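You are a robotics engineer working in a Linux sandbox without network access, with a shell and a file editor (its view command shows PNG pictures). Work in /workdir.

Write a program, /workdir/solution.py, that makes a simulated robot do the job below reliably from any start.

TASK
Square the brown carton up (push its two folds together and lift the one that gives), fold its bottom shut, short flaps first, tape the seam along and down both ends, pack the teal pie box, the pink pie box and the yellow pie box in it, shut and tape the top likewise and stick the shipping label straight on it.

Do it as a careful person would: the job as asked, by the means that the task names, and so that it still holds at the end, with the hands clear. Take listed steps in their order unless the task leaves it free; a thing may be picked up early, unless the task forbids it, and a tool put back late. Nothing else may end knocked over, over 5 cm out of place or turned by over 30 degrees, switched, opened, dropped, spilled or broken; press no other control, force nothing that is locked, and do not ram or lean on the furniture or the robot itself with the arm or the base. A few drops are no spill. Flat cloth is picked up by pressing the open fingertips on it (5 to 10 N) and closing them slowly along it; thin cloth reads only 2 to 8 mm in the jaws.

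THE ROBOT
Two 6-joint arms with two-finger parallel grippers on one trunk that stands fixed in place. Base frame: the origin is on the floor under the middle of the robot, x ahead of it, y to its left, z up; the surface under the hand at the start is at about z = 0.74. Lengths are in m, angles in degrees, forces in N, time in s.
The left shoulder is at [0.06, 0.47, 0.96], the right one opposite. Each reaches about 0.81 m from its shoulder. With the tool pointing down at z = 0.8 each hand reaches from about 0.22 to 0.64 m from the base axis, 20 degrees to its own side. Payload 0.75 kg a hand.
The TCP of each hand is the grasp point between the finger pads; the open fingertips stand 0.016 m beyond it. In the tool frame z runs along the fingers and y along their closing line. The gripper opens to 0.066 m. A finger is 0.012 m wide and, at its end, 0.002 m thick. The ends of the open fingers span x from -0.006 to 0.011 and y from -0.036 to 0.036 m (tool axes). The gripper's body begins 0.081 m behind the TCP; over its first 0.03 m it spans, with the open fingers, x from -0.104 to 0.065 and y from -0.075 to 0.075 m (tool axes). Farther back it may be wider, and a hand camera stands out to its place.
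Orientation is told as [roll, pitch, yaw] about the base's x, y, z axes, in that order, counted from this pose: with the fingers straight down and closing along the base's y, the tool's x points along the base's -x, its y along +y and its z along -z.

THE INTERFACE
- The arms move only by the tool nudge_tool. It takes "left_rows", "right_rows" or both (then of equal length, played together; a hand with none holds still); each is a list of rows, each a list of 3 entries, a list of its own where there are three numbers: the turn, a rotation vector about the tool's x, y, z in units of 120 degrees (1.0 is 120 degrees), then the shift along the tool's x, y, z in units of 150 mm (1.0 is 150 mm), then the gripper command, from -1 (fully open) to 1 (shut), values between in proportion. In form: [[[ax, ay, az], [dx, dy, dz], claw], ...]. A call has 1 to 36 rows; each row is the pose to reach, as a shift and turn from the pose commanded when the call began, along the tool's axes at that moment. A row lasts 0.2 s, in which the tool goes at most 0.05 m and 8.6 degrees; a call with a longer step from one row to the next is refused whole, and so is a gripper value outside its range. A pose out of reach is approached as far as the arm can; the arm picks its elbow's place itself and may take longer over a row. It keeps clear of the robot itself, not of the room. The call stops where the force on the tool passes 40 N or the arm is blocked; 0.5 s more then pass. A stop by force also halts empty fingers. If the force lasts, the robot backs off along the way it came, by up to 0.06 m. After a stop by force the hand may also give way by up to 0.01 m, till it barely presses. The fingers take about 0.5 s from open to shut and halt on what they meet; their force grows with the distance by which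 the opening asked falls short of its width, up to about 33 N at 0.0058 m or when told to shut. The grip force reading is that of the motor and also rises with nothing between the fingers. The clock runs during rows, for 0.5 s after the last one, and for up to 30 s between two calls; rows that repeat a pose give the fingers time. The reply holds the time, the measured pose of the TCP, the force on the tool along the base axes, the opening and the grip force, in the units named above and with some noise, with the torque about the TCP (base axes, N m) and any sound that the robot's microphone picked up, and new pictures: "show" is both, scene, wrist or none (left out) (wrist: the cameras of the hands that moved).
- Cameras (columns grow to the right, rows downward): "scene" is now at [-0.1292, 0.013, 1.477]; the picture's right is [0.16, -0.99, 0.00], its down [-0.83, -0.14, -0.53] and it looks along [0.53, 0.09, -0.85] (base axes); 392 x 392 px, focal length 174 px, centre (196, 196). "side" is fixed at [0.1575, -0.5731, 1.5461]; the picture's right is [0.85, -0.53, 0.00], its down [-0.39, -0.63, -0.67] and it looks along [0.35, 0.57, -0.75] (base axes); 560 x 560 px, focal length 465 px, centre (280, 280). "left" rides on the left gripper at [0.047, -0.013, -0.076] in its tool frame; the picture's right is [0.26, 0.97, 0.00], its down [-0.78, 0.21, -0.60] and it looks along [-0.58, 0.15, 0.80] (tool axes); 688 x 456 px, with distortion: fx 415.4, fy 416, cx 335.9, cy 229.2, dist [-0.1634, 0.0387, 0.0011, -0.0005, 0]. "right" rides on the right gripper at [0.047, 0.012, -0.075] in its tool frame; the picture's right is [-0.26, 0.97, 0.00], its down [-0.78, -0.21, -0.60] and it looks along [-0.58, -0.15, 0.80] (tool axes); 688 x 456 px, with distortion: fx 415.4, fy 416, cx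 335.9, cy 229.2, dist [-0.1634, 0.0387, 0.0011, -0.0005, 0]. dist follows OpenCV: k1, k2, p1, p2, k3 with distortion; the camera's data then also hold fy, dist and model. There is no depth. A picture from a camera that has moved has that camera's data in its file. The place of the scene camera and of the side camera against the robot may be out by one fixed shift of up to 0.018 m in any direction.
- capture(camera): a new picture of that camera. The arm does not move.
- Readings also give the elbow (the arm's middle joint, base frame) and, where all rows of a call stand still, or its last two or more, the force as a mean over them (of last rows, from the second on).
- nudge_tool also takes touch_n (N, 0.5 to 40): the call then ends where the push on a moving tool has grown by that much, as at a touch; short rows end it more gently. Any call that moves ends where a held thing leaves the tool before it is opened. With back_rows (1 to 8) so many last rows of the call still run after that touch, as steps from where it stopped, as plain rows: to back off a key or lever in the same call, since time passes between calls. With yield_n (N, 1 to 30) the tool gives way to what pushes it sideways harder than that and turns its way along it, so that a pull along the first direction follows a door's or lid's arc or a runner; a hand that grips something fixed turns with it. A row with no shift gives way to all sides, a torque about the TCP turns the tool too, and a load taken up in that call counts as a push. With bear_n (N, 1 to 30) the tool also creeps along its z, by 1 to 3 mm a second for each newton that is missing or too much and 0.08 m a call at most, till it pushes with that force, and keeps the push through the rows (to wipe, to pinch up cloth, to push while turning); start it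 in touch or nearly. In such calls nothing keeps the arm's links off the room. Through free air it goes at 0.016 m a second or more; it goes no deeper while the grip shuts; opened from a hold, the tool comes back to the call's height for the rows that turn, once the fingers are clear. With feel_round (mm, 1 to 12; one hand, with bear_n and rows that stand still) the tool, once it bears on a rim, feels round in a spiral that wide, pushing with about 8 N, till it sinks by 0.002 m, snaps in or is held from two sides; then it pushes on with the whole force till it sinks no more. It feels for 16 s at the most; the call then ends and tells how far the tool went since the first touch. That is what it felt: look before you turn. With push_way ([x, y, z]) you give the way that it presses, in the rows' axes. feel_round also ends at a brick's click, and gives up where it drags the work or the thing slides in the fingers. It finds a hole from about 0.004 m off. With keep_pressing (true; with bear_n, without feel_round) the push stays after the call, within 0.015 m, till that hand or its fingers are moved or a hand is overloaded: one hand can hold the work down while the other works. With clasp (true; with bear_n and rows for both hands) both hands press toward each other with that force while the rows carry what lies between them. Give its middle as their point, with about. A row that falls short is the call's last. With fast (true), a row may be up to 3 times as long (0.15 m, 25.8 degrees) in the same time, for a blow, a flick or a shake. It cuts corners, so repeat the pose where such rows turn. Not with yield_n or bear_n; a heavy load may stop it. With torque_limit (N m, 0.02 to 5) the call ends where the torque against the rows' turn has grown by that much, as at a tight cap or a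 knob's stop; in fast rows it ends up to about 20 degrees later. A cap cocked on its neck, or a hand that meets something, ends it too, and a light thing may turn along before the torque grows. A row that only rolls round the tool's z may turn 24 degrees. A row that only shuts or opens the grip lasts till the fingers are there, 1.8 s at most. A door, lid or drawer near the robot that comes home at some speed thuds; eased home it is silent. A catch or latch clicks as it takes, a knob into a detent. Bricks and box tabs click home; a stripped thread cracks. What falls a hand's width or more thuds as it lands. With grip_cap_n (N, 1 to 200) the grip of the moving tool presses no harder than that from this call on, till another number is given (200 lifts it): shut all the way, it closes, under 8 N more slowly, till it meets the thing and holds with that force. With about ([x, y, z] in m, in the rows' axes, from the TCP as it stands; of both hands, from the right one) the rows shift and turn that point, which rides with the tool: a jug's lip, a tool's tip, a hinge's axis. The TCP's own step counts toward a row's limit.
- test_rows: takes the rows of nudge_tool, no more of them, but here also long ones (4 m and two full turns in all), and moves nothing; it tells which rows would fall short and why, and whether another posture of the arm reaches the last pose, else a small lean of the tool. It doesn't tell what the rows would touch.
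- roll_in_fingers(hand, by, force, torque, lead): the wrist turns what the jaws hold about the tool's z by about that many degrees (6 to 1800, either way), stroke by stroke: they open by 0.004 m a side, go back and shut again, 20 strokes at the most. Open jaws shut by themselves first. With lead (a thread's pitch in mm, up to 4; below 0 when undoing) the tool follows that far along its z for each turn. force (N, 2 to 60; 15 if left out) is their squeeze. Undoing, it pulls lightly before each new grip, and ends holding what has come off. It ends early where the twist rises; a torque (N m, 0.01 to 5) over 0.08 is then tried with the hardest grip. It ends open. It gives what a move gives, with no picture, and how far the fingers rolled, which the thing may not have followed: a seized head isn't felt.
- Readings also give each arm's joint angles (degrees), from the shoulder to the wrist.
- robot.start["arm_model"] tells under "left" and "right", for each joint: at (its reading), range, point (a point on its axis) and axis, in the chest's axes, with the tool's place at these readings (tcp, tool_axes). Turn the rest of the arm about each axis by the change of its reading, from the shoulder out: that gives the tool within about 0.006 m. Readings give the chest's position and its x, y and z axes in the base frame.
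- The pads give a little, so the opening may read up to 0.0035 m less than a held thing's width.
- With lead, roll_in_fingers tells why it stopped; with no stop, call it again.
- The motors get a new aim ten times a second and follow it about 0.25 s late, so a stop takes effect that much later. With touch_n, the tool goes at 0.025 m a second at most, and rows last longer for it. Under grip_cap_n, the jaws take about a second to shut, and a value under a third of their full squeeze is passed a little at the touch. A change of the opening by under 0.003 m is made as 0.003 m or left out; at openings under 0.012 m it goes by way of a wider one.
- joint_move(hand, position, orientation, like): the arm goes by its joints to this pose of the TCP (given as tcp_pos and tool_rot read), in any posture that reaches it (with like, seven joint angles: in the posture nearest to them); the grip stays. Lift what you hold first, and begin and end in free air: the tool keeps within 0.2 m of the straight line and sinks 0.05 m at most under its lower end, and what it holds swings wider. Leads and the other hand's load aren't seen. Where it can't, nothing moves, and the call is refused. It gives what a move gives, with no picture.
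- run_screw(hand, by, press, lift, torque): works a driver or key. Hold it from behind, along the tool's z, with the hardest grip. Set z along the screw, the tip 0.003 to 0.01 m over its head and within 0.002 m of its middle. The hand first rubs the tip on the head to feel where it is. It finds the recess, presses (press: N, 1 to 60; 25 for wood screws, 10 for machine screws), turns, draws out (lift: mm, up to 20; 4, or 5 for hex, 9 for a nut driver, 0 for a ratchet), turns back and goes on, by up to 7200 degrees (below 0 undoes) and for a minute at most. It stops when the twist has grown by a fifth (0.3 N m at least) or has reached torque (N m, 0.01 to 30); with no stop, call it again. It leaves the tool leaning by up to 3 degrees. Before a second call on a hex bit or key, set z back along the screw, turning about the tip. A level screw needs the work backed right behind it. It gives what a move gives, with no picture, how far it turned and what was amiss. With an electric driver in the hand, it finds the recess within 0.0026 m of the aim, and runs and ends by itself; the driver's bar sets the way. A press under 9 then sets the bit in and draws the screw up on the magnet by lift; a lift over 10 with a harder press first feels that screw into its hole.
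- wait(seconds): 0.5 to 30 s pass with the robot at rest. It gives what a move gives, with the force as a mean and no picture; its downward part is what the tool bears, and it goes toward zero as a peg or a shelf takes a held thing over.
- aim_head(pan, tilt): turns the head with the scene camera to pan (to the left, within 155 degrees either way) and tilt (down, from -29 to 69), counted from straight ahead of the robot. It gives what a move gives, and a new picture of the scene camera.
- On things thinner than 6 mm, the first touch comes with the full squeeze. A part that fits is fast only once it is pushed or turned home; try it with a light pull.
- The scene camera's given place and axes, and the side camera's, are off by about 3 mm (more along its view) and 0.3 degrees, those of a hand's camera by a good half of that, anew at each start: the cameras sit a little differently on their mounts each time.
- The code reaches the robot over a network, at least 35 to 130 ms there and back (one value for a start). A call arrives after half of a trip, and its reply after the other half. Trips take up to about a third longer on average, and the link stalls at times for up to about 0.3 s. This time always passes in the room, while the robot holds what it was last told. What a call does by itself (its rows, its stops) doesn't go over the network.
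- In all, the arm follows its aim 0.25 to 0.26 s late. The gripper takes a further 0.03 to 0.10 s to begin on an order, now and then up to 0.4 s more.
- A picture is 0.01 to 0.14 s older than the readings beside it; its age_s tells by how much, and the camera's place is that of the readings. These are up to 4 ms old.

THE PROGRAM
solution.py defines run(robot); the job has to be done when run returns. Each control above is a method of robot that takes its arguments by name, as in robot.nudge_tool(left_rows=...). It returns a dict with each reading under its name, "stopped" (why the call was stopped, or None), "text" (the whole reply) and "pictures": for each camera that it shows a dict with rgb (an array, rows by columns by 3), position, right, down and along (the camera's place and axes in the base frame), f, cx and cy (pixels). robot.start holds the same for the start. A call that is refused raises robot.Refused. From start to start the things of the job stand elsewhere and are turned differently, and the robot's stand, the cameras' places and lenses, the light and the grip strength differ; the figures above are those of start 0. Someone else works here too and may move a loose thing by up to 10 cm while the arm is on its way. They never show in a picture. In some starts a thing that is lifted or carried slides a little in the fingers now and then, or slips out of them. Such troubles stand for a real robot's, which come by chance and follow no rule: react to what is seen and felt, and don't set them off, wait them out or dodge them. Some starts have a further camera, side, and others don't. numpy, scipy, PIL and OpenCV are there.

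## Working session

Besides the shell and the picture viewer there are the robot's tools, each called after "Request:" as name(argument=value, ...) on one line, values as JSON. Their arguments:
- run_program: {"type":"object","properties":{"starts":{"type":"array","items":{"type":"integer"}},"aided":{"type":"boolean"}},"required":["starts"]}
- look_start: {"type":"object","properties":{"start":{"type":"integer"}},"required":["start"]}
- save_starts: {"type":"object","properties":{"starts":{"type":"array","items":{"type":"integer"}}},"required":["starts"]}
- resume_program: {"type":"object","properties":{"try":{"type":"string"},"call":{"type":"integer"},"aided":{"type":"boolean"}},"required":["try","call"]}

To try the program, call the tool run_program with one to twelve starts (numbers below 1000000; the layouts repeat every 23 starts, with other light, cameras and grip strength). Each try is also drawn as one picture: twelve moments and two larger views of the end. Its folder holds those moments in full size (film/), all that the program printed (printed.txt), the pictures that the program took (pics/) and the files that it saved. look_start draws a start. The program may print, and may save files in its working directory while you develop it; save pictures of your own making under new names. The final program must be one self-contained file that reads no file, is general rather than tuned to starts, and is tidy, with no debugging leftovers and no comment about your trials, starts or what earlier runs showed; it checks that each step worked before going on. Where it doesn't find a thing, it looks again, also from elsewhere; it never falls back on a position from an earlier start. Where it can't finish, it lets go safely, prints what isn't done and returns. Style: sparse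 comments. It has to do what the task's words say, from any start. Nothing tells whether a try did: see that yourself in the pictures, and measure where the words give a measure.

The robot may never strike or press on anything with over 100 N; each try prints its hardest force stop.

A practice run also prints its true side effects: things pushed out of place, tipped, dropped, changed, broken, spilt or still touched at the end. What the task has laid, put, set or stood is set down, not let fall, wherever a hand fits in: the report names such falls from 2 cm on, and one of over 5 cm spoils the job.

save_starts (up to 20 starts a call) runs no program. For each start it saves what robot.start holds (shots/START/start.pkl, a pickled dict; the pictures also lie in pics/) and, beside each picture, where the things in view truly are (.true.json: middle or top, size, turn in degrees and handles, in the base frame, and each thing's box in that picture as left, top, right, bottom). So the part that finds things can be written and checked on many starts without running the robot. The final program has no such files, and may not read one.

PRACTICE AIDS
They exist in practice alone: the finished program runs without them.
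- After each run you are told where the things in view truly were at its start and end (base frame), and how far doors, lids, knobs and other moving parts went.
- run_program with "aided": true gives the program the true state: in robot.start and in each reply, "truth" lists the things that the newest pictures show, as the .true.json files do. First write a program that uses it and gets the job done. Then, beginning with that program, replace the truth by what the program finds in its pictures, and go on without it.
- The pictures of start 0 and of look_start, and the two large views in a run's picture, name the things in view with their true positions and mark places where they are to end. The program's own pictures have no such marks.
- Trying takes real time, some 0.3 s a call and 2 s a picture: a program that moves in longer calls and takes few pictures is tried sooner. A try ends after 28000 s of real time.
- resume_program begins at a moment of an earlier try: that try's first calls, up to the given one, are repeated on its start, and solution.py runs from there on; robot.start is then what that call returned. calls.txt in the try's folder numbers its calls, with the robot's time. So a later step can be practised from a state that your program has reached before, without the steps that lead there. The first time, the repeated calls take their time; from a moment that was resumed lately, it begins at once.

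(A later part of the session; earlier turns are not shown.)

```bash
cd /workdir && cat dev/st.py
```

```text
def things(b,cams=('side',)):
    T={}
    for c in cams:
        b.cap(c); T.update({t['name'].replace('brown carton', '').strip(): t for t in b.last.get('truth', [])})
    return T
def straddle(W,A,th,w=None):
    t=np.radians(th); w=w or float(np.interp(th,[30,90],[0.036,0.06]))
    D=(w/2-0.0035/np.cos(t/2))/np.tan(t/2)
    R=A@lean(90-th/2,90,sg=1)
    return dict(p=W(0,0.21+0.15*np.cos(t),0.0035+0.15*np.sin(t))+R[:,2]*(D-0.017),R=R,w=w)
def frame(c,yaw):
    e,n=hd(yaw),hd(yaw+90); o=np.r_[c[:2],0.74]-0.105*e
    return (lambda x,s,h: o+n*x+e*s+Z*h), rz(np.radians(yaw+90))
def tp(b,tag,a='left'):
    h=b.h[a]; log(tag,'tip',((h.p+h.R[:,2]*0.017)*1000).round(1),'F',h.force.round())
def crack(b,c,yaw,top=105):
    W,A=frame(c,yaw); RL=A@lean(48,-3,sg=-1); RR=A@lean(45,90,sg=1); w=0.06; X=-0.065; S=0.125
    b.jmove('left',tip(W(-0.125,S,0.10),RL)['p'],RL); b.jmove('right',tip(W(X,0.375,0.08),RR,-w/2)['p'],RR)
    b.go(left=tip(W(-0.133,S,0.025),RL,w=0), right=tip(W(X,0.375,0.025),RR,-w/2,w=w))
    b.go(left=tip(W(-0.133,S,0.007),RL), right=tip(W(X,0.375,0.002),RR,-w/2),step=0.006,hold=1); tp(b,'a'); b.settle('left',tol=0.001); tp(b,'a')
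    for x in (-0.129,-0.125,-0.121):
        b.go(left=tip(W(x,S,0.007),RL),step=0.002,hold=1); tp(b,'b'); b.settle('left',tries=1)
    b.go(left=tip(W(-0.12,S,0.004),RL,F=A@[1,0,-8]),step=0.002,hold=1); tp(b,'press')
    b.go(right=tip(W(X,0.352,0.002),RR,-w/2),step=0.004)
    def P(a):
        r=np.interp(a,[0,30],[0.142,0.132]); a=np.radians(a)
        return tip(W(X,0.21+r*np.cos(a)+0.0035*np.sin(a),0.0035+r*np.sin(a)-0.0035*np.cos(a)),RR,-w/2,w=w)
    b.play({'right':[row(P(t)) for t in np.r_[np.linspace(1,top,21),np.linspace(top-5,38,10)]]}); tp(b,'held')
    b.go(right=dict(by=A@[0,-0.05,0.0]),left=dict(F=O3,by=A@[-0.005,0,0.008])); b.go(left=dict(by=A@[-0.01,0.03,0.08]))
def square(b,c,yaw,th,shift,top=152):
    W,A=frame(c,yaw); RL=A@lean(25,-90,True,1); t=np.radians(th); s0=0.014/np.tan(t)-0.005
    b.go(right=dict(by=A@[0.065,-shift,0.07]),left=dict(by=[0,0.05,0.08]))
    b.jgo(left=tip(W(0,-0.015,0.09),RL,w=0.06)); b.go(left=tip(W(0,-0.012,0.014),RL,x=-0.004),step=0.02)
    RL=A@lean(50,-90,True,1)
    b.go(left=tip(W(0,s0+shift,0.016),RL,x=-0.004),step=0.012); b.show('shift',['left'],q=True)
    T=things(b); ang(b); c,yaw=T['']['centre'],T['']['yaw']; W,A=frame(c,yaw)
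    s=straddle(W,A,th); b.go(right=dict(s,p=s['p']-s['R'][:,2]*0.05,w=0.06)); b.go(right=s,step=0.01)
    ts=np.linspace(th,92,12); rr=[straddle(W,A,t) for t in ts]
    b.play({'right':[row(d,1.5*d['R'][:,2]) for d in rr],'left':[row(tip(W(0,0.014/np.tan(np.radians(t))-0.004,0.016),RL,x=-0.004,w=0.06)) for t in ts]}); b.show('92'); b.cap('side'); ang(b)
    b.go(right=dict(F=[0,0,-4])); b.go(left=dict(by=A@[0,0.04,0.03])); b.go(left=dict(by=A@[-0.1,0.12,0.12])); ang(b)
    b.play({'right':[row(straddle(W,A,t),Z*-np.interp(t,[92,130],[4,1.5])) for t in np.linspace(92,top,13)]}); b.show('top',['right']); b.cap('side'); ang(b)
    b.play({'right':[row(straddle(W,A,t),Z*-np.interp(t,[92,130],[0,1])) for t in np.linspace(top,88,13)]}); ang(b)
    b.go(right=dict(by=A@[0,-0.04,0.04],F=O3)); b.cap('side'); ang(b)
def pose(b,cams=('side','scene'),dry=None):
    if DRY: return dry
    T=things(b,cams); g=lambda k: np.array(T[k]['centre'])
    # model positions in the carton frame, with shear
    th=np.radians(np.mean([T[k]['now'] for k in('left wall','right wall') if k in T] or [180-T['back wall']['now']])); e=np.array([-np.cos(th),np.sin(th),0])
    M={'':-0.0765*e,'back wall':0.0765*e,'left wall':np.array([0.1067,0,0]),'right wall':np.array([-0.1067,0,0])}
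    A,B=[],[]
    for k,m in M.items():
        if k in T: A.append(m); B.append(g(k))
        for end,sg in (('top',1),('bottom',-1)):
            f=(k.split()[0] if k else 'front')+' %s flap'%end
            if f in T:
                an=np.radians(T[f]['now']); n=unit(m*[0,1,0]) if k in('','back wall') else np.sign(m[0])*np.array([np.sin(th),np.cos(th),0])
                h=0.0505 if k in('','back wall') else 0.0465
                A.append(m+Z*sg*(h+0.038*np.cos(an))-n*0.038*np.sin(an)); B.append(g(f))
    A,B=np.array(A),np.array(B); r,res=Rot.align_vectors(B-B.mean(0),A-A.mean(0)); R=r.as_matrix(); c=B.mean(0)-R@A.mean(0)
    log('   pose',c,'a',R[:,0].round(2),'c',R[:,2].round(2),'th',np.degrees(th).round(),'res',round(res,4),' '.join('%s=%.0f'%(''.join(w[0] for w in k.split()),t['now']) for k,t in sorted(T.items()) if 'flap' in k and abs(t['now'])>2.5))
    return c,R,np.degrees(th)
def clasp_tool(c,R,sg,al,gap=0,F=0,up=1,off=O3):
    N=sg*R[:,0]; al=np.radians(al); z=-(N*np.cos(al)+R[:,1]*np.sin(al)); x=-up*R[:,1]; x=unit(x-z*(x@z))
    T=np.column_stack([x,np.cross(z,x),z]); reach=max(-(T@[u,0,0.017])@N for u in(-0.004,0.006))
    return dict(p=c+R@off+N*(0.1085+gap+reach)+(T[:,2]*0.017-N*(N@T[:,2])*0.017)*-1,R=T,w=0.064,F=-N*F)
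def carry(b,keys,F=3.5,up=1,off=O3):
    P={'left':[],'right':[]}
    for (c0,R0_,a0),(c1,R1,a1) in zip(keys,keys[1:]):
        w=rv(R1@R0_.T); n=int(max(np.linalg.norm(c1-c0)/0.015,np.degrees(np.linalg.norm(w))/4,np.abs(np.subtract(a1,a0)).max()/5))+1
        for k in np.arange(1,n+1)/n:
            for i,(h,sg) in enumerate((('left',1),('right',-1))):
                P[h].append(row(d:=clasp_tool(c0+(c1-c0)*k,ex(w*k)@R0_,sg,a0[i]+(a1[i]-a0[i])*k,0,F,up,off)))
    return b.play(P)
def both(c,R,al,**k): return dict(left=clasp_tool(c,R,1,al[0],**k),right=clasp_tool(c,R,-1,al[1],**k))
def standing(psi,inv): return np.column_stack([hd(psi),hd(psi-90 if inv else psi+90),-Z if inv else Z])
def pinch_tool(hinge,R,beta=0,deep=0.025,sg=1,w=0):
    """R: carton axes; the flap on the +b wall's bottom edge, bent outward by beta."""
    z=ex(R[:,0]*np.radians(beta))@R[:,2]; T=axes(z,sg*np.cross(z,R[:,0]))
    return dict(p=hinge-z*(0.076-deep),R=T,w=w)
def path(keys,f,step=0.02,turn=5):
    out=[]
    for k0,k1 in zip(keys,keys[1:]):
        k0,k1=np.array(k0,float),np.array(k1,float); a,c=f(*k0),f(*k1)
        n=int(max(np.linalg.norm(a['p']-c['p'])/step,np.degrees(np.linalg.norm(rv(a['R'].T@c['R'])))/turn))+1
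        out+=[f(*(k0+(k1-k0)*k)) for k in np.arange(1,n+1)/n]
    return out
def tumble(b,c,R,th,c2,psi,sg,lam=16):
    hinge=c+R@[-0.075*np.cos(np.radians(th)),0.0767,-0.0505]+R[:,0]*0.075*np.cos(np.radians(th)); y0=np.degrees(np.arctan2(R[1,0],R[0,0])); R2=standing(psi,True); h2=c2+R2@[0,0.0767,-0.0505]
    def f(x,y,z,yaw,phi):
        d=pinch_tool(np.array([x,y,z]),ex(hd(yaw)*np.radians(phi))@np.column_stack([hd(yaw),Z,hd(yaw-90)]),sg=sg,deep=0.02)
        z=d['R'][:,2]; d['R']=axes(z+hd(yaw)*np.tan(np.radians(lam)),d['R'][:,1]); return d
    up=lambda t: 0.757+0.156*np.cos(np.radians(t))+0.177*np.sin(np.radians(t))
    K=[(*hinge,y0,0),(*hinge+Z*0.02,y0,0)]+[(*(hinge+(h2-hinge)*(t/90)**2)[:2],up(t),y0+(psi-y0)*t/90,t) for t in range(15,91,15)]
    K2=[K[-1],(*h2[:2],0.927,psi,92),(*h2[:2],0.917,psi,90)]
    P,P2=path(K,f),path(K2,f); d=f(*K[0]); z=d['R'][:,2]
    b.jmove('right',d['p']-z*0.07+Z*0.08,d['R'],then=P+P2); b.go(right=dict(p=d['p']-z*0.06,w=0.04)); b.go(right=dict(p=d['p']),step=0.015); b.go(right=dict(w=0),hold=3); b.show('pinch',['right'],q=True); pose(b,('side',))
    b.R.load=0.8; b.play({'right':[row(d) for d in P]}); b.show('hang',['right'],q=True); pose(b,('side',))
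    b.play({'right':[row(d) for d in P2]}); b.R.load=0; b.show('down',['right'],q=True)
def sflap(o,psi,sg,th,r,L,side=0,gap=0,F=0,flip=1,off=0):
    """Closed tips on the outside of the short flap at the sg end."""
    a=sg*hd(psi); t=np.radians(th); d=-a*np.sin(t)+Z*np.cos(t); n=a*np.cos(t)+Z*np.sin(t)
    R=lean(L,psi+(180 if sg>0 else 0),False,flip); hx=unit(R[:,0]*[1,1,0]); R=ex(np.cross(Z,hx)*np.radians(side))@R
    return tip(o+a*0.105-Z*0.004+d*r+n*(0.0034+0.002+gap)+hx*off,R,w=0,F=-n*F)
def lflap(o,psi,sg,th,r,L,gap=0,F=0,w=0.04,s=0,az=0):
    a=sg*hd(psi-90); t=np.radians(th); d=-a*np.sin(t)+Z*np.cos(t); n=a*np.cos(t)+Z*np.sin(t)
    R=lean(L,psi-90+az+(180 if sg>0 else 0),True,1)
    return tip(o+hd(psi)*s+a*0.075+d*r+n*(0.0034+0.003+gap),R,w=w,F=-n*F)
def top_of(b,dry,inv):
    c,R,th=pose(b,dry=dry); assert abs(R[2,2])>0.99; psi=np.degrees(np.arctan2(R[1,0],R[0,0]))%180
    return c+Z*0.0505,psi,th
def hold_tool(o,psi,sg,s,lam,flip,w=0,deep=0.02,up=0):
    """Pinch on the long flap at the sg side (+1: hd(psi-90)); lam leans the tool toward +a."""
    R=axes(-Z-hd(psi)*np.tan(np.radians(lam)),flip*hd(psi-90))
    return dict(p=o+hd(psi)*s+sg*hd(psi-90)*0.0767+Z*(0.076-deep+up),R=R,w=w)
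def world(o,psi,*ang): globals()['WORLD']=(o,psi,ang) if o is not None else None
def twist(o,psi,sg,th,lam=55,flip=1,w=0,back=0,F=0,s=0.085,r=0.055):
    """Pinch on the left end of the long flap at the sg side (+1: far), folded by th."""
    a=hd(psi); n=sg*hd(psi-90); t=np.radians(th); l=np.radians(lam); d=Z*np.cos(t)-n*np.sin(t); m=n*np.cos(t)+Z*np.sin(t)
    R=axes(-d*np.cos(l)-a*np.sin(l),flip*sg*m)
    return dict(p=o+n*0.075+a*s+d*r+m*0.0017-R[:,2]*back,R=R,w=w,F=-Z*F)
def lay(o,psi,h,ln=46.5,roll=20,s=0.055,off=0.015,F=0):
    R=ex(-hd(psi)*np.radians(roll))@lean(ln,psi,False,1)
    return tip(o+hd(psi)*s+hd(psi-90)*off+Z*h,R,x=0.006,w=0,F=-Z*F)
def press(o,psi,sg,th,r,s,lam=35,w=0,F=0,gap=0,flip=1,side=0):
    """Tips on the outside of the long flap at the sg side; the tool leans toward +a, the jaws open across the seam."""
    a=hd(psi); n=sg*hd(psi-90); t=np.radians(th); d=Z*np.cos(t)-n*np.sin(t); m=n*np.cos(t)+Z*np.sin(t)
    R=ex(a*np.radians(side))@lean(lam,psi+180,True,flip)
    return tip(o+n*0.075+a*s+d*r+m*(0.0034+0.003+gap),R,w=w,F=-Z*F)
def gunR(psi, phi):
    M = hd(psi); f = np.radians(phi)
    u = -Z * np.cos(f) - M * np.sin(f); v = -Z * np.sin(f) + M * np.cos(f)
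    return np.column_stack([u, -v, np.cross(Z, M)])
def gun_grip(o,yaw,L,roll,u=-0.19,back=0,w=0.045):
    G=rz(np.radians(yaw)); R=G@rx(np.radians(roll))@rpy(0,-L,0)@rz(np.pi)
    return dict(p=np.array(o)+G@[u,0.033,-0.002]-R[:,2]*back,R=R,w=w)
def rpress(o,psi,th,off,s,w=0,F=0,lam=25):
    """Tips from above at the height of the edge of a long flap folded by th."""
    return tip(o+hd(psi)*s+hd(psi-90)*off+Z*(0.0034+0.002+(0.075-abs(off)-w/2)/np.tan(np.radians(th))),lean(lam,psi,True,RF),w=w,F=-Z*F)
RF=1
def gun_truth(b,cams=('right',)):
    if DRY: return np.array([0.6415,-0.52,0.773]),0
    t=things(b,cams)['red tape gun']; log('gun',t['centre'],t['yaw'],t['tilt'],t['handles'])
    return np.array(t['centre'])+rz(np.radians(t['yaw']))@[0.1425,-0.05,0],t['yaw']
def sweep(o,psi,th,s=0.05,w=0.034,lam=45,F=0,gap=0,up=0):
    """The near finger's tip on the outside of the near long flap; the far finger ends on the far flap."""
    n=hd(psi+90); t=np.radians(th); d=Z*np.cos(t)-n*np.sin(t); m=n*np.cos(t)+Z*np.sin(t); R=lean(lam,psi+180,True,-1)
    return tip(o+n*(0.075-w/2)+hd(psi)*s+d*(0.075-w/2)+m*(0.0034+gap)+Z*(0.004+up),R,w=w,F=-m*F)
def gun_in_hand(b,cams=('side',)):
    h=b.R
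    if DRY: return rpy(0,-60,0)@rz(np.pi),np.array([-0.19,0.033,-0.002])
    t=things(b,cams)['red tape gun']; c,k=np.array(t['centre']),np.array(t['handles'][0]); w=-h.R[:,1]; u=unit(c-k-w*((c-k)@w)); G=np.column_stack([u,w,np.cross(u,w)]); o=c+G@[0.1425,-0.05,0]
    GR,GP=G.T@h.R,G.T@(h.p-o); log('inhand','roller',o.round(4),'GP',GP.round(4),'pitch',np.degrees(np.arcsin(GR[0,2])).round(1),'wchk',round((c-k)@w,4),t['yaw'],t['tilt'])
    return GR,GP
def gun_seen(b):
    if DRY: return np.array([0.6415,-0.52,0.773]),0
    c=b.cap('right','gun'); log([t['name'] for t in b.last.get('truth',[])]); f=c.rgb.astype(float); m=((f[...,0]>1.9*f[...,1])&(f[...,1]<1.25*f[...,2])&(f[...,0]>45)).astype(np.uint8)
    m=cv2.morphologyEx(m,cv2.MORPH_CLOSE,np.ones((5,5),np.uint8)); C=sorted(cv2.findContours(m,cv2.RETR_EXTERNAL,cv2.CHAIN_APPROX_NONE)[0],key=cv2.contourArea)[::-1][:2]
    hub=cv2.minAreaRect((c.on(C[0][:,0],0.799)[:,:2]*1000).astype(np.float32)); han=cv2.minAreaRect((c.on(C[1][:,0],0.780)[:,:2]*1000).astype(np.float32)); log('hub',np.round(hub[:2],1),'handle',np.round(han[:2],1),round(han[2],1))
    p,k=np.array(hub[0])/1000,np.array(han[0])/1000; yaw=np.degrees(np.arctan2(*(p-k)[::-1]))-12.2; o=np.r_[k,0.773]+rz(np.radians(yaw))@[0.2295,-0.033,0]; log('gun',o,yaw)
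    return o,yaw
GR,GP=rpy(0,-62.1,0)@rz(np.pi),np.array([-0.2087,0.0337,0.0107])
def roller(b,o,psi,tag):
    h=b.R; G=h.R@GR.T; d=h.p-G@GP-o; log(tag,'c%d'%b.n,'s,off,h',(np.array([d@hd(psi),d@hd(psi-90),d[2]])*1000).round(1),'phi',np.degrees(np.arctan2(-G[:,0]@hd(psi),-G[2,0])).round(1),'F',np.round([h.force@hd(psi),h.force@hd(psi-90),h.force[2]]),'L',b.L.force.round())
def rolled(o,psi,s,h,f,Fs=0,Fd=0):
    G=gunR(psi,f); return dict(p=o+hd(psi)*s+Z*h+G@GP,R=G@GR,w=0,F=hd(psi)*Fs-Z*Fd)
def inhand(b,tag):
    if DRY: return GR,GP
    h=b.R; T=things(b)
    if 'red tape gun' not in T: T=things(b,('scene',))
    if 'red tape gun' not in T: log(tag,'no gun'); return GR,GP
    t=T['red tape gun']; c,k=np.array(t['centre']),np.array(t['handles'][0]); w=-h.R[:,1]; u=unit(c-k-w*((c-k)@w)); G=np.column_stack([u,w,np.cross(u,w)]); o=c+G@[0.1425,-0.05,0]
    A,B=G.T@h.R,G.T@(h.p-o); log(tag,'c%d'%b.n,'GP',(B*1000).round(1),'pitch',np.degrees(np.arctan2(A[0,2],-A[2,2])).round(1),'wchk',round((c-k)@w*1000,1),'tilt',t['tilt'],'w',h.width)
    return A,B
def steady(o,psi,s=0.02,off=0.058,lam=55,up=0,F=0,flip=1,w=0.05):
    return tip(o+hd(psi)*s+hd(psi-90)*off+Z*(0.007+up),lean(lam,psi+90,True,flip),w=w,F=-Z*F)
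def track(t):
    """Roller centre (s, h), normal and tangent at arc length t from the middle of the seam."""
    sg=1 if t>=0 else -1; e=abs(t)-0.1084; a=np.clip(e/0.012,0,np.pi/2); n=np.array([sg*np.sin(a),np.cos(a)])
    return np.array([sg*min(abs(t),0.1084),0.0034-max(0,e-0.006*np.pi)])+0.012*n,n,np.array([n[1],-n[0]])
TS=np.arange(-0.22,0.22,0.001); TP=np.array([track(t)[0] for t in TS])
def where(b,o,psi):
    h=b.R; d=h.p-h.R@GR.T@GP-o; v=np.array([d@hd(psi),d[2]]); t=TS[np.argmin(np.linalg.norm(TP-v,axis=1))]
    return t,(v-track(t)[0])@track(t)[1],d@hd(psi-90)
def roll(b,o,psi,t0,t1,phi,Fn,Ft=4,step=0.025,each=None):
    h=b.R; h.at=GR.T@-GP; V=lambda v: hd(psi)*v[0]+Z*v[1]; Fl=0; t=t0
    def K(t,Ft,Fl):
        c,n,g=track(t); d=rolled(o,psi,*c,phi(t)); d['F']=-V(n)*Fn(t)+V(g)*Ft+hd(psi-90)*Fl; return row(d)
    for _ in range(30):
        tn=min(t+(step if abs(abs(t+0.005)-0.115)>0.03 else step/2),t1)
        b.play({'right':[K(x,Ft,Fl) for x in np.linspace(t,tn,5)[1:]]}); t=tn
        m,gap,off=where(b,o,psi); e=h.excess(); c,n,g=track(t)
        log('roll c%d t %.0f m %.0f gap %.1f off %.1f Ft %.1f Fl %.1f ex n,t,l'%(b.n,t*1e3,m*1e3,gap*1e3,off*1e3,Ft,Fl),np.round([-e@V(n),e@V(g),e@hd(psi-90)],1),heard(b),h.width)
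        Ft=np.clip(Ft+0.7*e@V(g),0,12); Fl=np.clip(Fl+0.5*e@hd(psi-90),-3,3)
        assert -0.022<gap<0.012 or DRY
        if t>=t1 and (m>t1-0.006 or DRY): break
    return Ft
def heard(b): return ''.join(l[7:] for l in b.last['text'].split('\n') if l.startswith('heard'))
def wall_tool(c,psi,sg,phi,al,flip,w,gap=0,F=0):
    """Tips on the long wall at the sg side (+1: far) of a carton that is turned by phi about that wall's normal."""
    N=sg*hd(psi-90); A=ex(hd(psi-90)*np.radians(phi)); al=np.radians(al); R=axes(-N*np.cos(al)-A@Z*np.sin(al),flip*A@hd(psi))
    x=-0.004 if R[:,0]@N>0 else 0.006; x*=min(1,abs(al)/0.15)
    return tip(c+N*(0.0784+gap),R,x=x,w=w,F=-N*F)
def flip_pose(x,y,z,psi,phi,al,gap=0,F=0):
    c=np.array([x,y,z]); N=hd(psi-90); R=lean(55,275,True,1)
    return dict(left=tip(c+N*(0.0784+0.002+gap),R,x=-0.004,w=0,F=-N*F),right=wall_tool(c,psi,-1,phi,al,-1,0.06,gap,F))
def path2(keys,f,step=0.02,turn=5):
    out={'left':[],'right':[]}
    for k0,k1 in zip(keys,keys[1:]):
        k0,k1=np.array(k0,float),np.array(k1,float); a,c=f(*k0),f(*k1)
        n=int(max(max(np.linalg.norm(a[h]['p']-c[h]['p'])/step,np.degrees(np.linalg.norm(rv(a[h]['R'].T@c[h]['R'])))/turn) for h in a))+1
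        for k in np.arange(1,n+1)/n:
            for h,d in f(*(k0+(k1-k0)*k)).items(): out[h].append(d)
    return {h:v for h,v in out.items() if v}
def trace(h,P):
    best=None
    for n4 in (-1.5,0,1.5):
        for n5 in (-1,1):
            for n6 in (-2,0,2):
                q=np.array([0,0,0,n4,n5,n6]); Q=[]; M=9
                for d in P: q,m=h.arm.ik(d['p'],d['R'],q); Q.append(q); M=min(M,m,abs(q[4]))
                if best is None or M>best[0]: best=(M,np.degrees(Q))
    return best
def vee(x,y,z,az,phi,al,gap=0,F=0,fl=1,fr=1):
    """Both open grippers round opposite upright edges; az is the line from the right hand to the left one."""
    c=np.array([x,y,z]); A=ex(hd(az)*np.radians(phi)); al=np.radians(al); out={}
    for h,sg,f in (('left',1,fl),('right',-1,fr)):
        N=sg*hd(az); R=axes(-N*np.cos(al)-A@Z*np.sin(al),f*A@hd(az+90)); x_=(-0.004 if R[:,0]@N>0 else 0.006)*min(1,abs(al)/0.15)
        out[h]=tip(c+N*(0.105+gap),R,x=x_,w=0.066,F=-N*F)
    return out
def pie_tool(c,az,lam=7,tilt=0,deep=0.015,w=0.066,up=0,along=0):
    """c: pie centre; az: its long axis, toward the camera; tilt turns it about that axis."""
    A=ex(hd(az)*np.radians(tilt)); R=A@lean(lam,az+180,True,1)
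    if R[:,0]@hd(az)<0: R=R@rz(np.pi)
    return tip(np.array(c)+A@(Z*(0.018-deep)+hd(az)*along)+Z*up,R,w=w)
def pies(b,cams=('scene',)):
    if DRY: return [(np.array([0.43,y,0.762]),0) for y in (0.125,0.205,0.285)]
    out=[]
    for c in cams:
        b.cap(c); out=[(np.array(t['centre']),t['yaw'],t['tilt']) for t in b.last['truth'] if t['name']=='pie box']; log('   pies',[(p.round(3).tolist(),y,t) for p,y,t in out])
    return [o[:2] for o in out]
def aimcam(b,name,at,dirn,dist,up):
    p,R=cam_pose(name,at,dirn,dist,up); return dict(p=p,R=R)
```

```bash
cd /workdir && for e in 14 16 22 23 24; do echo "#### e$e"; cat dev/e$e.py; done; cat x.sh lg.sh mk.sh pic.sh
```

```text
#### e14
def front(b):
    for t in b.last.get('truth',[]):
        if t['name']=='brown carton': return np.array(t['centre']),t['yaw']
    return np.array([0.425,-0.105,0.742]),-90
def run(robot):
    b = Bot(robot)
    RL=lean(35,-60,True); RR=lean(10,30,True,1)
    b.jmove('left',[0.465,0.0,0.86],RL); b.jmove('right',[0.465,-0.26,0.86],RR); b.show('jm',q=True)
    b.go(left=tip([0.465,0.01,0.76],RL), right=tip([0.465,-0.23,0.765],RR))
    b.go(left=dict(by=[0,0,-0.011],F=[0,0,-2]), right=dict(by=[0,0,-0.012],F=[0,0,-2]),step=0.005); b.show('down')
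    b.go(left=dict(by=[-0.04,-0.04,0]), right=dict(by=[-0.04,-0.04,0]),step=0.008); b.show('drag'); ang(b)
    b.go(left=dict(by=[0,0,0.08],F=O3), right=dict(by=[0,0,0.08],F=O3)); b.cap('side'); ang(b)
    c,yaw=front(b); A=rz(np.radians(yaw+90))
    def W(x,y,z): return np.r_[c[:2],0]+A@[x-0.465,y+0.065,z]
    RL=A@lean(48,-10,sg=-1); RR=A@lean(45,90,sg=1); w=0.06; X=0.41; Y=-0.07
    b.jgo(left=tip(W(0.325,Y,0.82),RL,w=0), right=tip(W(X,-0.335,0.82),RR,-w/2,w=w))
    b.go(left=tip(W(0.325,Y,0.765),RL), right=tip(W(X,-0.335,0.765),RR,-w/2))
    b.go(left=tip(W(0.33,Y,0.748),RL), right=tip(W(X,-0.335,0.742),RR,-w/2),step=0.006); b.settle('left')
    b.go(left=tip(W(0.342,Y,0.748),RL),step=0.003); b.go(left=tip(W(0.345,Y,0.744),RL),step=0.002)
    b.go(left=dict(F=[0,0,-9]),hold=1); b.show('press',['left'],q=True)
    b.go(right=tip(W(X,-0.312,0.742),RR,-w/2),step=0.004)
    def P(a):
        r=np.interp(a,[0,30],[0.142,0.132]); a=np.radians(a)
        return tip(W(X,-0.17-r*np.cos(a)-0.0035*np.sin(a),0.7435+r*np.sin(a)-0.0035*np.cos(a)),RR,-w/2,w=w)
    def mv(a,c,n=None):
        b.play({'right':[row(P(t)) for t in np.linspace(a,c,n or int(abs(a-c)/5)+1)]}); return ang(b,'%d'%c)
    mv(1,90); mv(90,153); b.show('153'); b.cap('side'); ang(b); mv(153,100); mv(100,80); b.wait(3); ang(b)
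    b.go(right=dict(by=[0,-0.06,0.05]),left=dict(F=O3,by=[-0.005,0,0.005])); b.go(left=dict(by=[-0.02,0.02,0.06])); b.cap('side'); ang(b); keep(b,'sq')
#### e16
def run(robot):
    b = Bot(robot); c=[0.465,-0.065,0.742]
    crack(b,c,-90); keep(b,'crack'); T=things(b); ang(b)
    square(b,T['']['centre'],T['']['yaw'],T['left wall']['now'],0.085); keep(b,'sq')
#### e22
def run(robot):
    b = restore(robot,27,'sq')
    c,R,th=pose(b,dry=(np.array([0.47,-0.168,0.818]),np.column_stack([hd(90),Z,hd(0)]),81))
    b.go(right=dict(by=[-0.03,-0.07,0.08])); c2=np.array([0.405,-0.125,0.8665])
    tumble(b,c,R,th,c2,90,-1)
    b.go(right=dict(w=0.012),hold=1); b.go(right=dict(by=[0,-0.05,0])); b.go(right=dict(w=0),hold=2)
    o,psi,th=top_of(b,(c2,standing(90,True),81),True); keep(b,'inv')
    o=o-hd(psi)*0.075*np.cos(np.radians(th))
    f=lambda t,gap=0,F=0: sflap(o,psi,1,t,np.interp(t,[0,40,100,135],[0.066,0.066,0.04,0.032]),np.interp(t,[0,60,130],[35,28,16]),10,gap,F,-1,np.interp(t,[50,120],[-0.03,-0.015]))
    d=f(0,0.03); b.jmove('left',d['p']+Z*0.06,d['R'],then=[f(t) for t in range(0,150,20)])
    b.go(left=f(0,0.03)); b.show('at',q=True); t0=0
    for top in (30,60,90,115,135,150):
        b.play({'left':[row(f(t,0,1)) for t in np.arange(t0,top+1,5.0)]}); b.show(str(top)); pose(b,('side',)); t0=top
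        if top>=90:
            t0=0.35*top; b.play({'left':[row(f(t,0,0)) for t in np.arange(top,t0-1,-8.0)]}); pose(b,('side',))
    keep(b,'short')
#### e23
def run(robot):
    b = restore(robot,32,'inv')
    o,psi,th=top_of(b,(np.array([0.405,-0.127,0.8665]),standing(90,True),81),True)
    o=o-hd(psi)*0.075*np.cos(np.radians(th)); p0=b.R.p.copy(); a=hd(psi)
    f=lambda t,gap=0,F=0,off=-0.06,r=None: sflap(o+(b.R.p-p0)*[1,1,0],psi,1,t,r or np.interp(t,[0,50,100,135],[0.066,0.066,0.045,0.035]),np.interp(t,[0,60,130],[35,28,16]),24,gap,F,-1,off)
    d=f(0,0.05,0,0.055,0.01); b.jmove('left',d['p']+Z*0.1,d['R'],then=[f(t) for t in range(0,150,20)])
    b.go(left=d); b.go(left=f(0,-0.004,0.5,0.055,0.01),step=0.008,hold=1); b.show('sq'); pose(b,('side',)); b.go(left=f(0,0.02,0,0.055,0.01)); pose(b,('side',))
    b.go(left=f(0,0.02)); t0=0; keep(b,'sq')
    for top in (10,20,35,50,70,90,115,135):
        b.play({'left':[row(f(t,0,2)) for t in np.linspace(t0,top,5)],'right':[(b.R.q,0,a*2)]}); b.show(str(top)); c,R,th=pose(b,('side',),dry=(0,0,90)); t0=top
        assert abs(th-90)<20
        if top>=90:
            t0=0.35*top; b.play({'left':[row(f(t,0,0)) for t in np.arange(top,t0-1,-8.0)],'right':[(b.R.q,0,O3)]}); pose(b,('side',))
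    keep(b,'short')
#### e24
def run(robot):
    b = restore(robot,33,'short')
    b.go(left=dict(by=[-0.02,0.04,0.06])); b.go(right=dict(w=0.02),hold=1); b.go(right=dict(by=[0,-0.03,0.05]))
    o,psi,th=top_of(b,(np.array([0.403,-0.136,0.8665]),standing(90,True),87),True); a=hd(psi)
    g=lambda **k: hold_tool(o,psi,-1,0.065,30,1,**k)
    b.jgo(left=g(w=0.03,up=0.06)); b.go(left=g(w=0.03)); b.go(left=g(),hold=2); b.show('hold',['left'],q=True); p0=b.L.p.copy()
    f=lambda t,gap=0,F=0: sflap(o+(b.L.p-p0)*[1,1,0],psi,-1,t,np.interp(t,[0,50,100,135],[0.066,0.066,0.045,0.035]),np.interp(t,[0,60,130],[30,25,16]),np.interp(t,[70,120],[0,12]),gap,F,1,np.interp(t,[70,115],[0.035,-0.015]))
    d=f(0,0.03); b.go(right=dict(d,p=d['p']+Z*0.045)); b.go(right=d); b.show('at',q=True); t0=0
    for top,F in ((20,2.5),(40,4.5),(70,4),(90,1),(115,0),(138,0)):
        b.play({'right':[row(f(t,0,4)) for t in np.linspace(t0,top,5)],'left':[(b.L.q,0,-a*F)]}); b.show(str(top)); c,R,th=pose(b,('side',),dry=(0,0,90)); t0=top
        assert abs(th-90)<20
    b.play({'right':[row(f(t,0,0)) for t in np.arange(top,40,-8.0)]}); b.go(left=dict(w=0.03),hold=1); b.go(left=dict(by=[0,0.12,0.06]),right=dict(by=Z*0.07))
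    o,psi,th=top_of(b,(np.array([0.403,-0.136,0.8665]),standing(90,True),87),True); keep(b,'two')
    g=lambda x,y,psi,**k: hold_tool(np.array([x,y,0.917]),psi,-1,0,0,-1,**k)
    b.jgo(right=g(*o[:2],psi,w=0.03,up=0.06)); b.go(right=g(*o[:2],psi,w=0.03)); b.go(right=g(*o[:2],psi),hold=2); b.show('hold',['right'],q=True)
    b.play({'right':[row(d) for d in path([(*o[:2],psi),(0.39,-0.128,148)],g)]}); b.go(right=dict(w=0.03),hold=1); b.go(right=dict(by=Z*0.06))
    o,psi,th=top_of(b,(np.array([0.39,-0.128,0.8665]),standing(148,True),87),True); keep(b,'set')
    S={'left':1,'right':-1}; f=lambda h,t,gap=0,F=0: lflap(o,psi,S[h],t,0.062,45,gap,F,*((0,0.03,45) if h=='left' else (0.04,-0.02,0)))
    d={h:f(h,0,0.03) for h in H}; b.jgo(**{h:dict(d[h],p=d[h]['p']+Z*0.05) for h in H}); b.go(**d); b.show('at',q=True); t0=0
    for top in (10,25,45,70,90):
        b.play({h:[row(f(h,t,0,min(6,2+t/8))) for t in np.linspace(t0,top,5)] for h in H}); b.show(str(top)); pose(b,('side',)); t0=top
    keep(b,'long')
#!/bin/sh
cd /workdir; ./mk.sh dev/base.py dev/kin.py dev/vis.py dev/bot3.py "$@"; python3 dev/dry.py 2>&1 | tail -40
#!/bin/sh
# lg.sh [RUN] : compact log (latest run by default)
d=$(ls -d /workdir/runs/${1:-}* | tail -1); echo $d
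sed 's/  */ /g; s/\[ /[/g; s/\. / /g; s/\.]/]/g' $d/log.txt | awk '!/^UNREACH/ || n++<2' | cut -c1-${2:-200}
#!/bin/sh
cd /workdir; cat "$@" > solution.py; python3 -m py_compile solution.py
#!/bin/sh
# pic.sh cols width [pattern] : montage of the latest run's own pictures
d=$(ls -d /workdir/runs/${RUN:-}* | tail -1)
python3 /workdir/dev/mont.py /tmp/m.png $1 $2 $(ls $d/pics/*.png | grep -v '/000_' | grep -E "${3:-.}" | sort)
```

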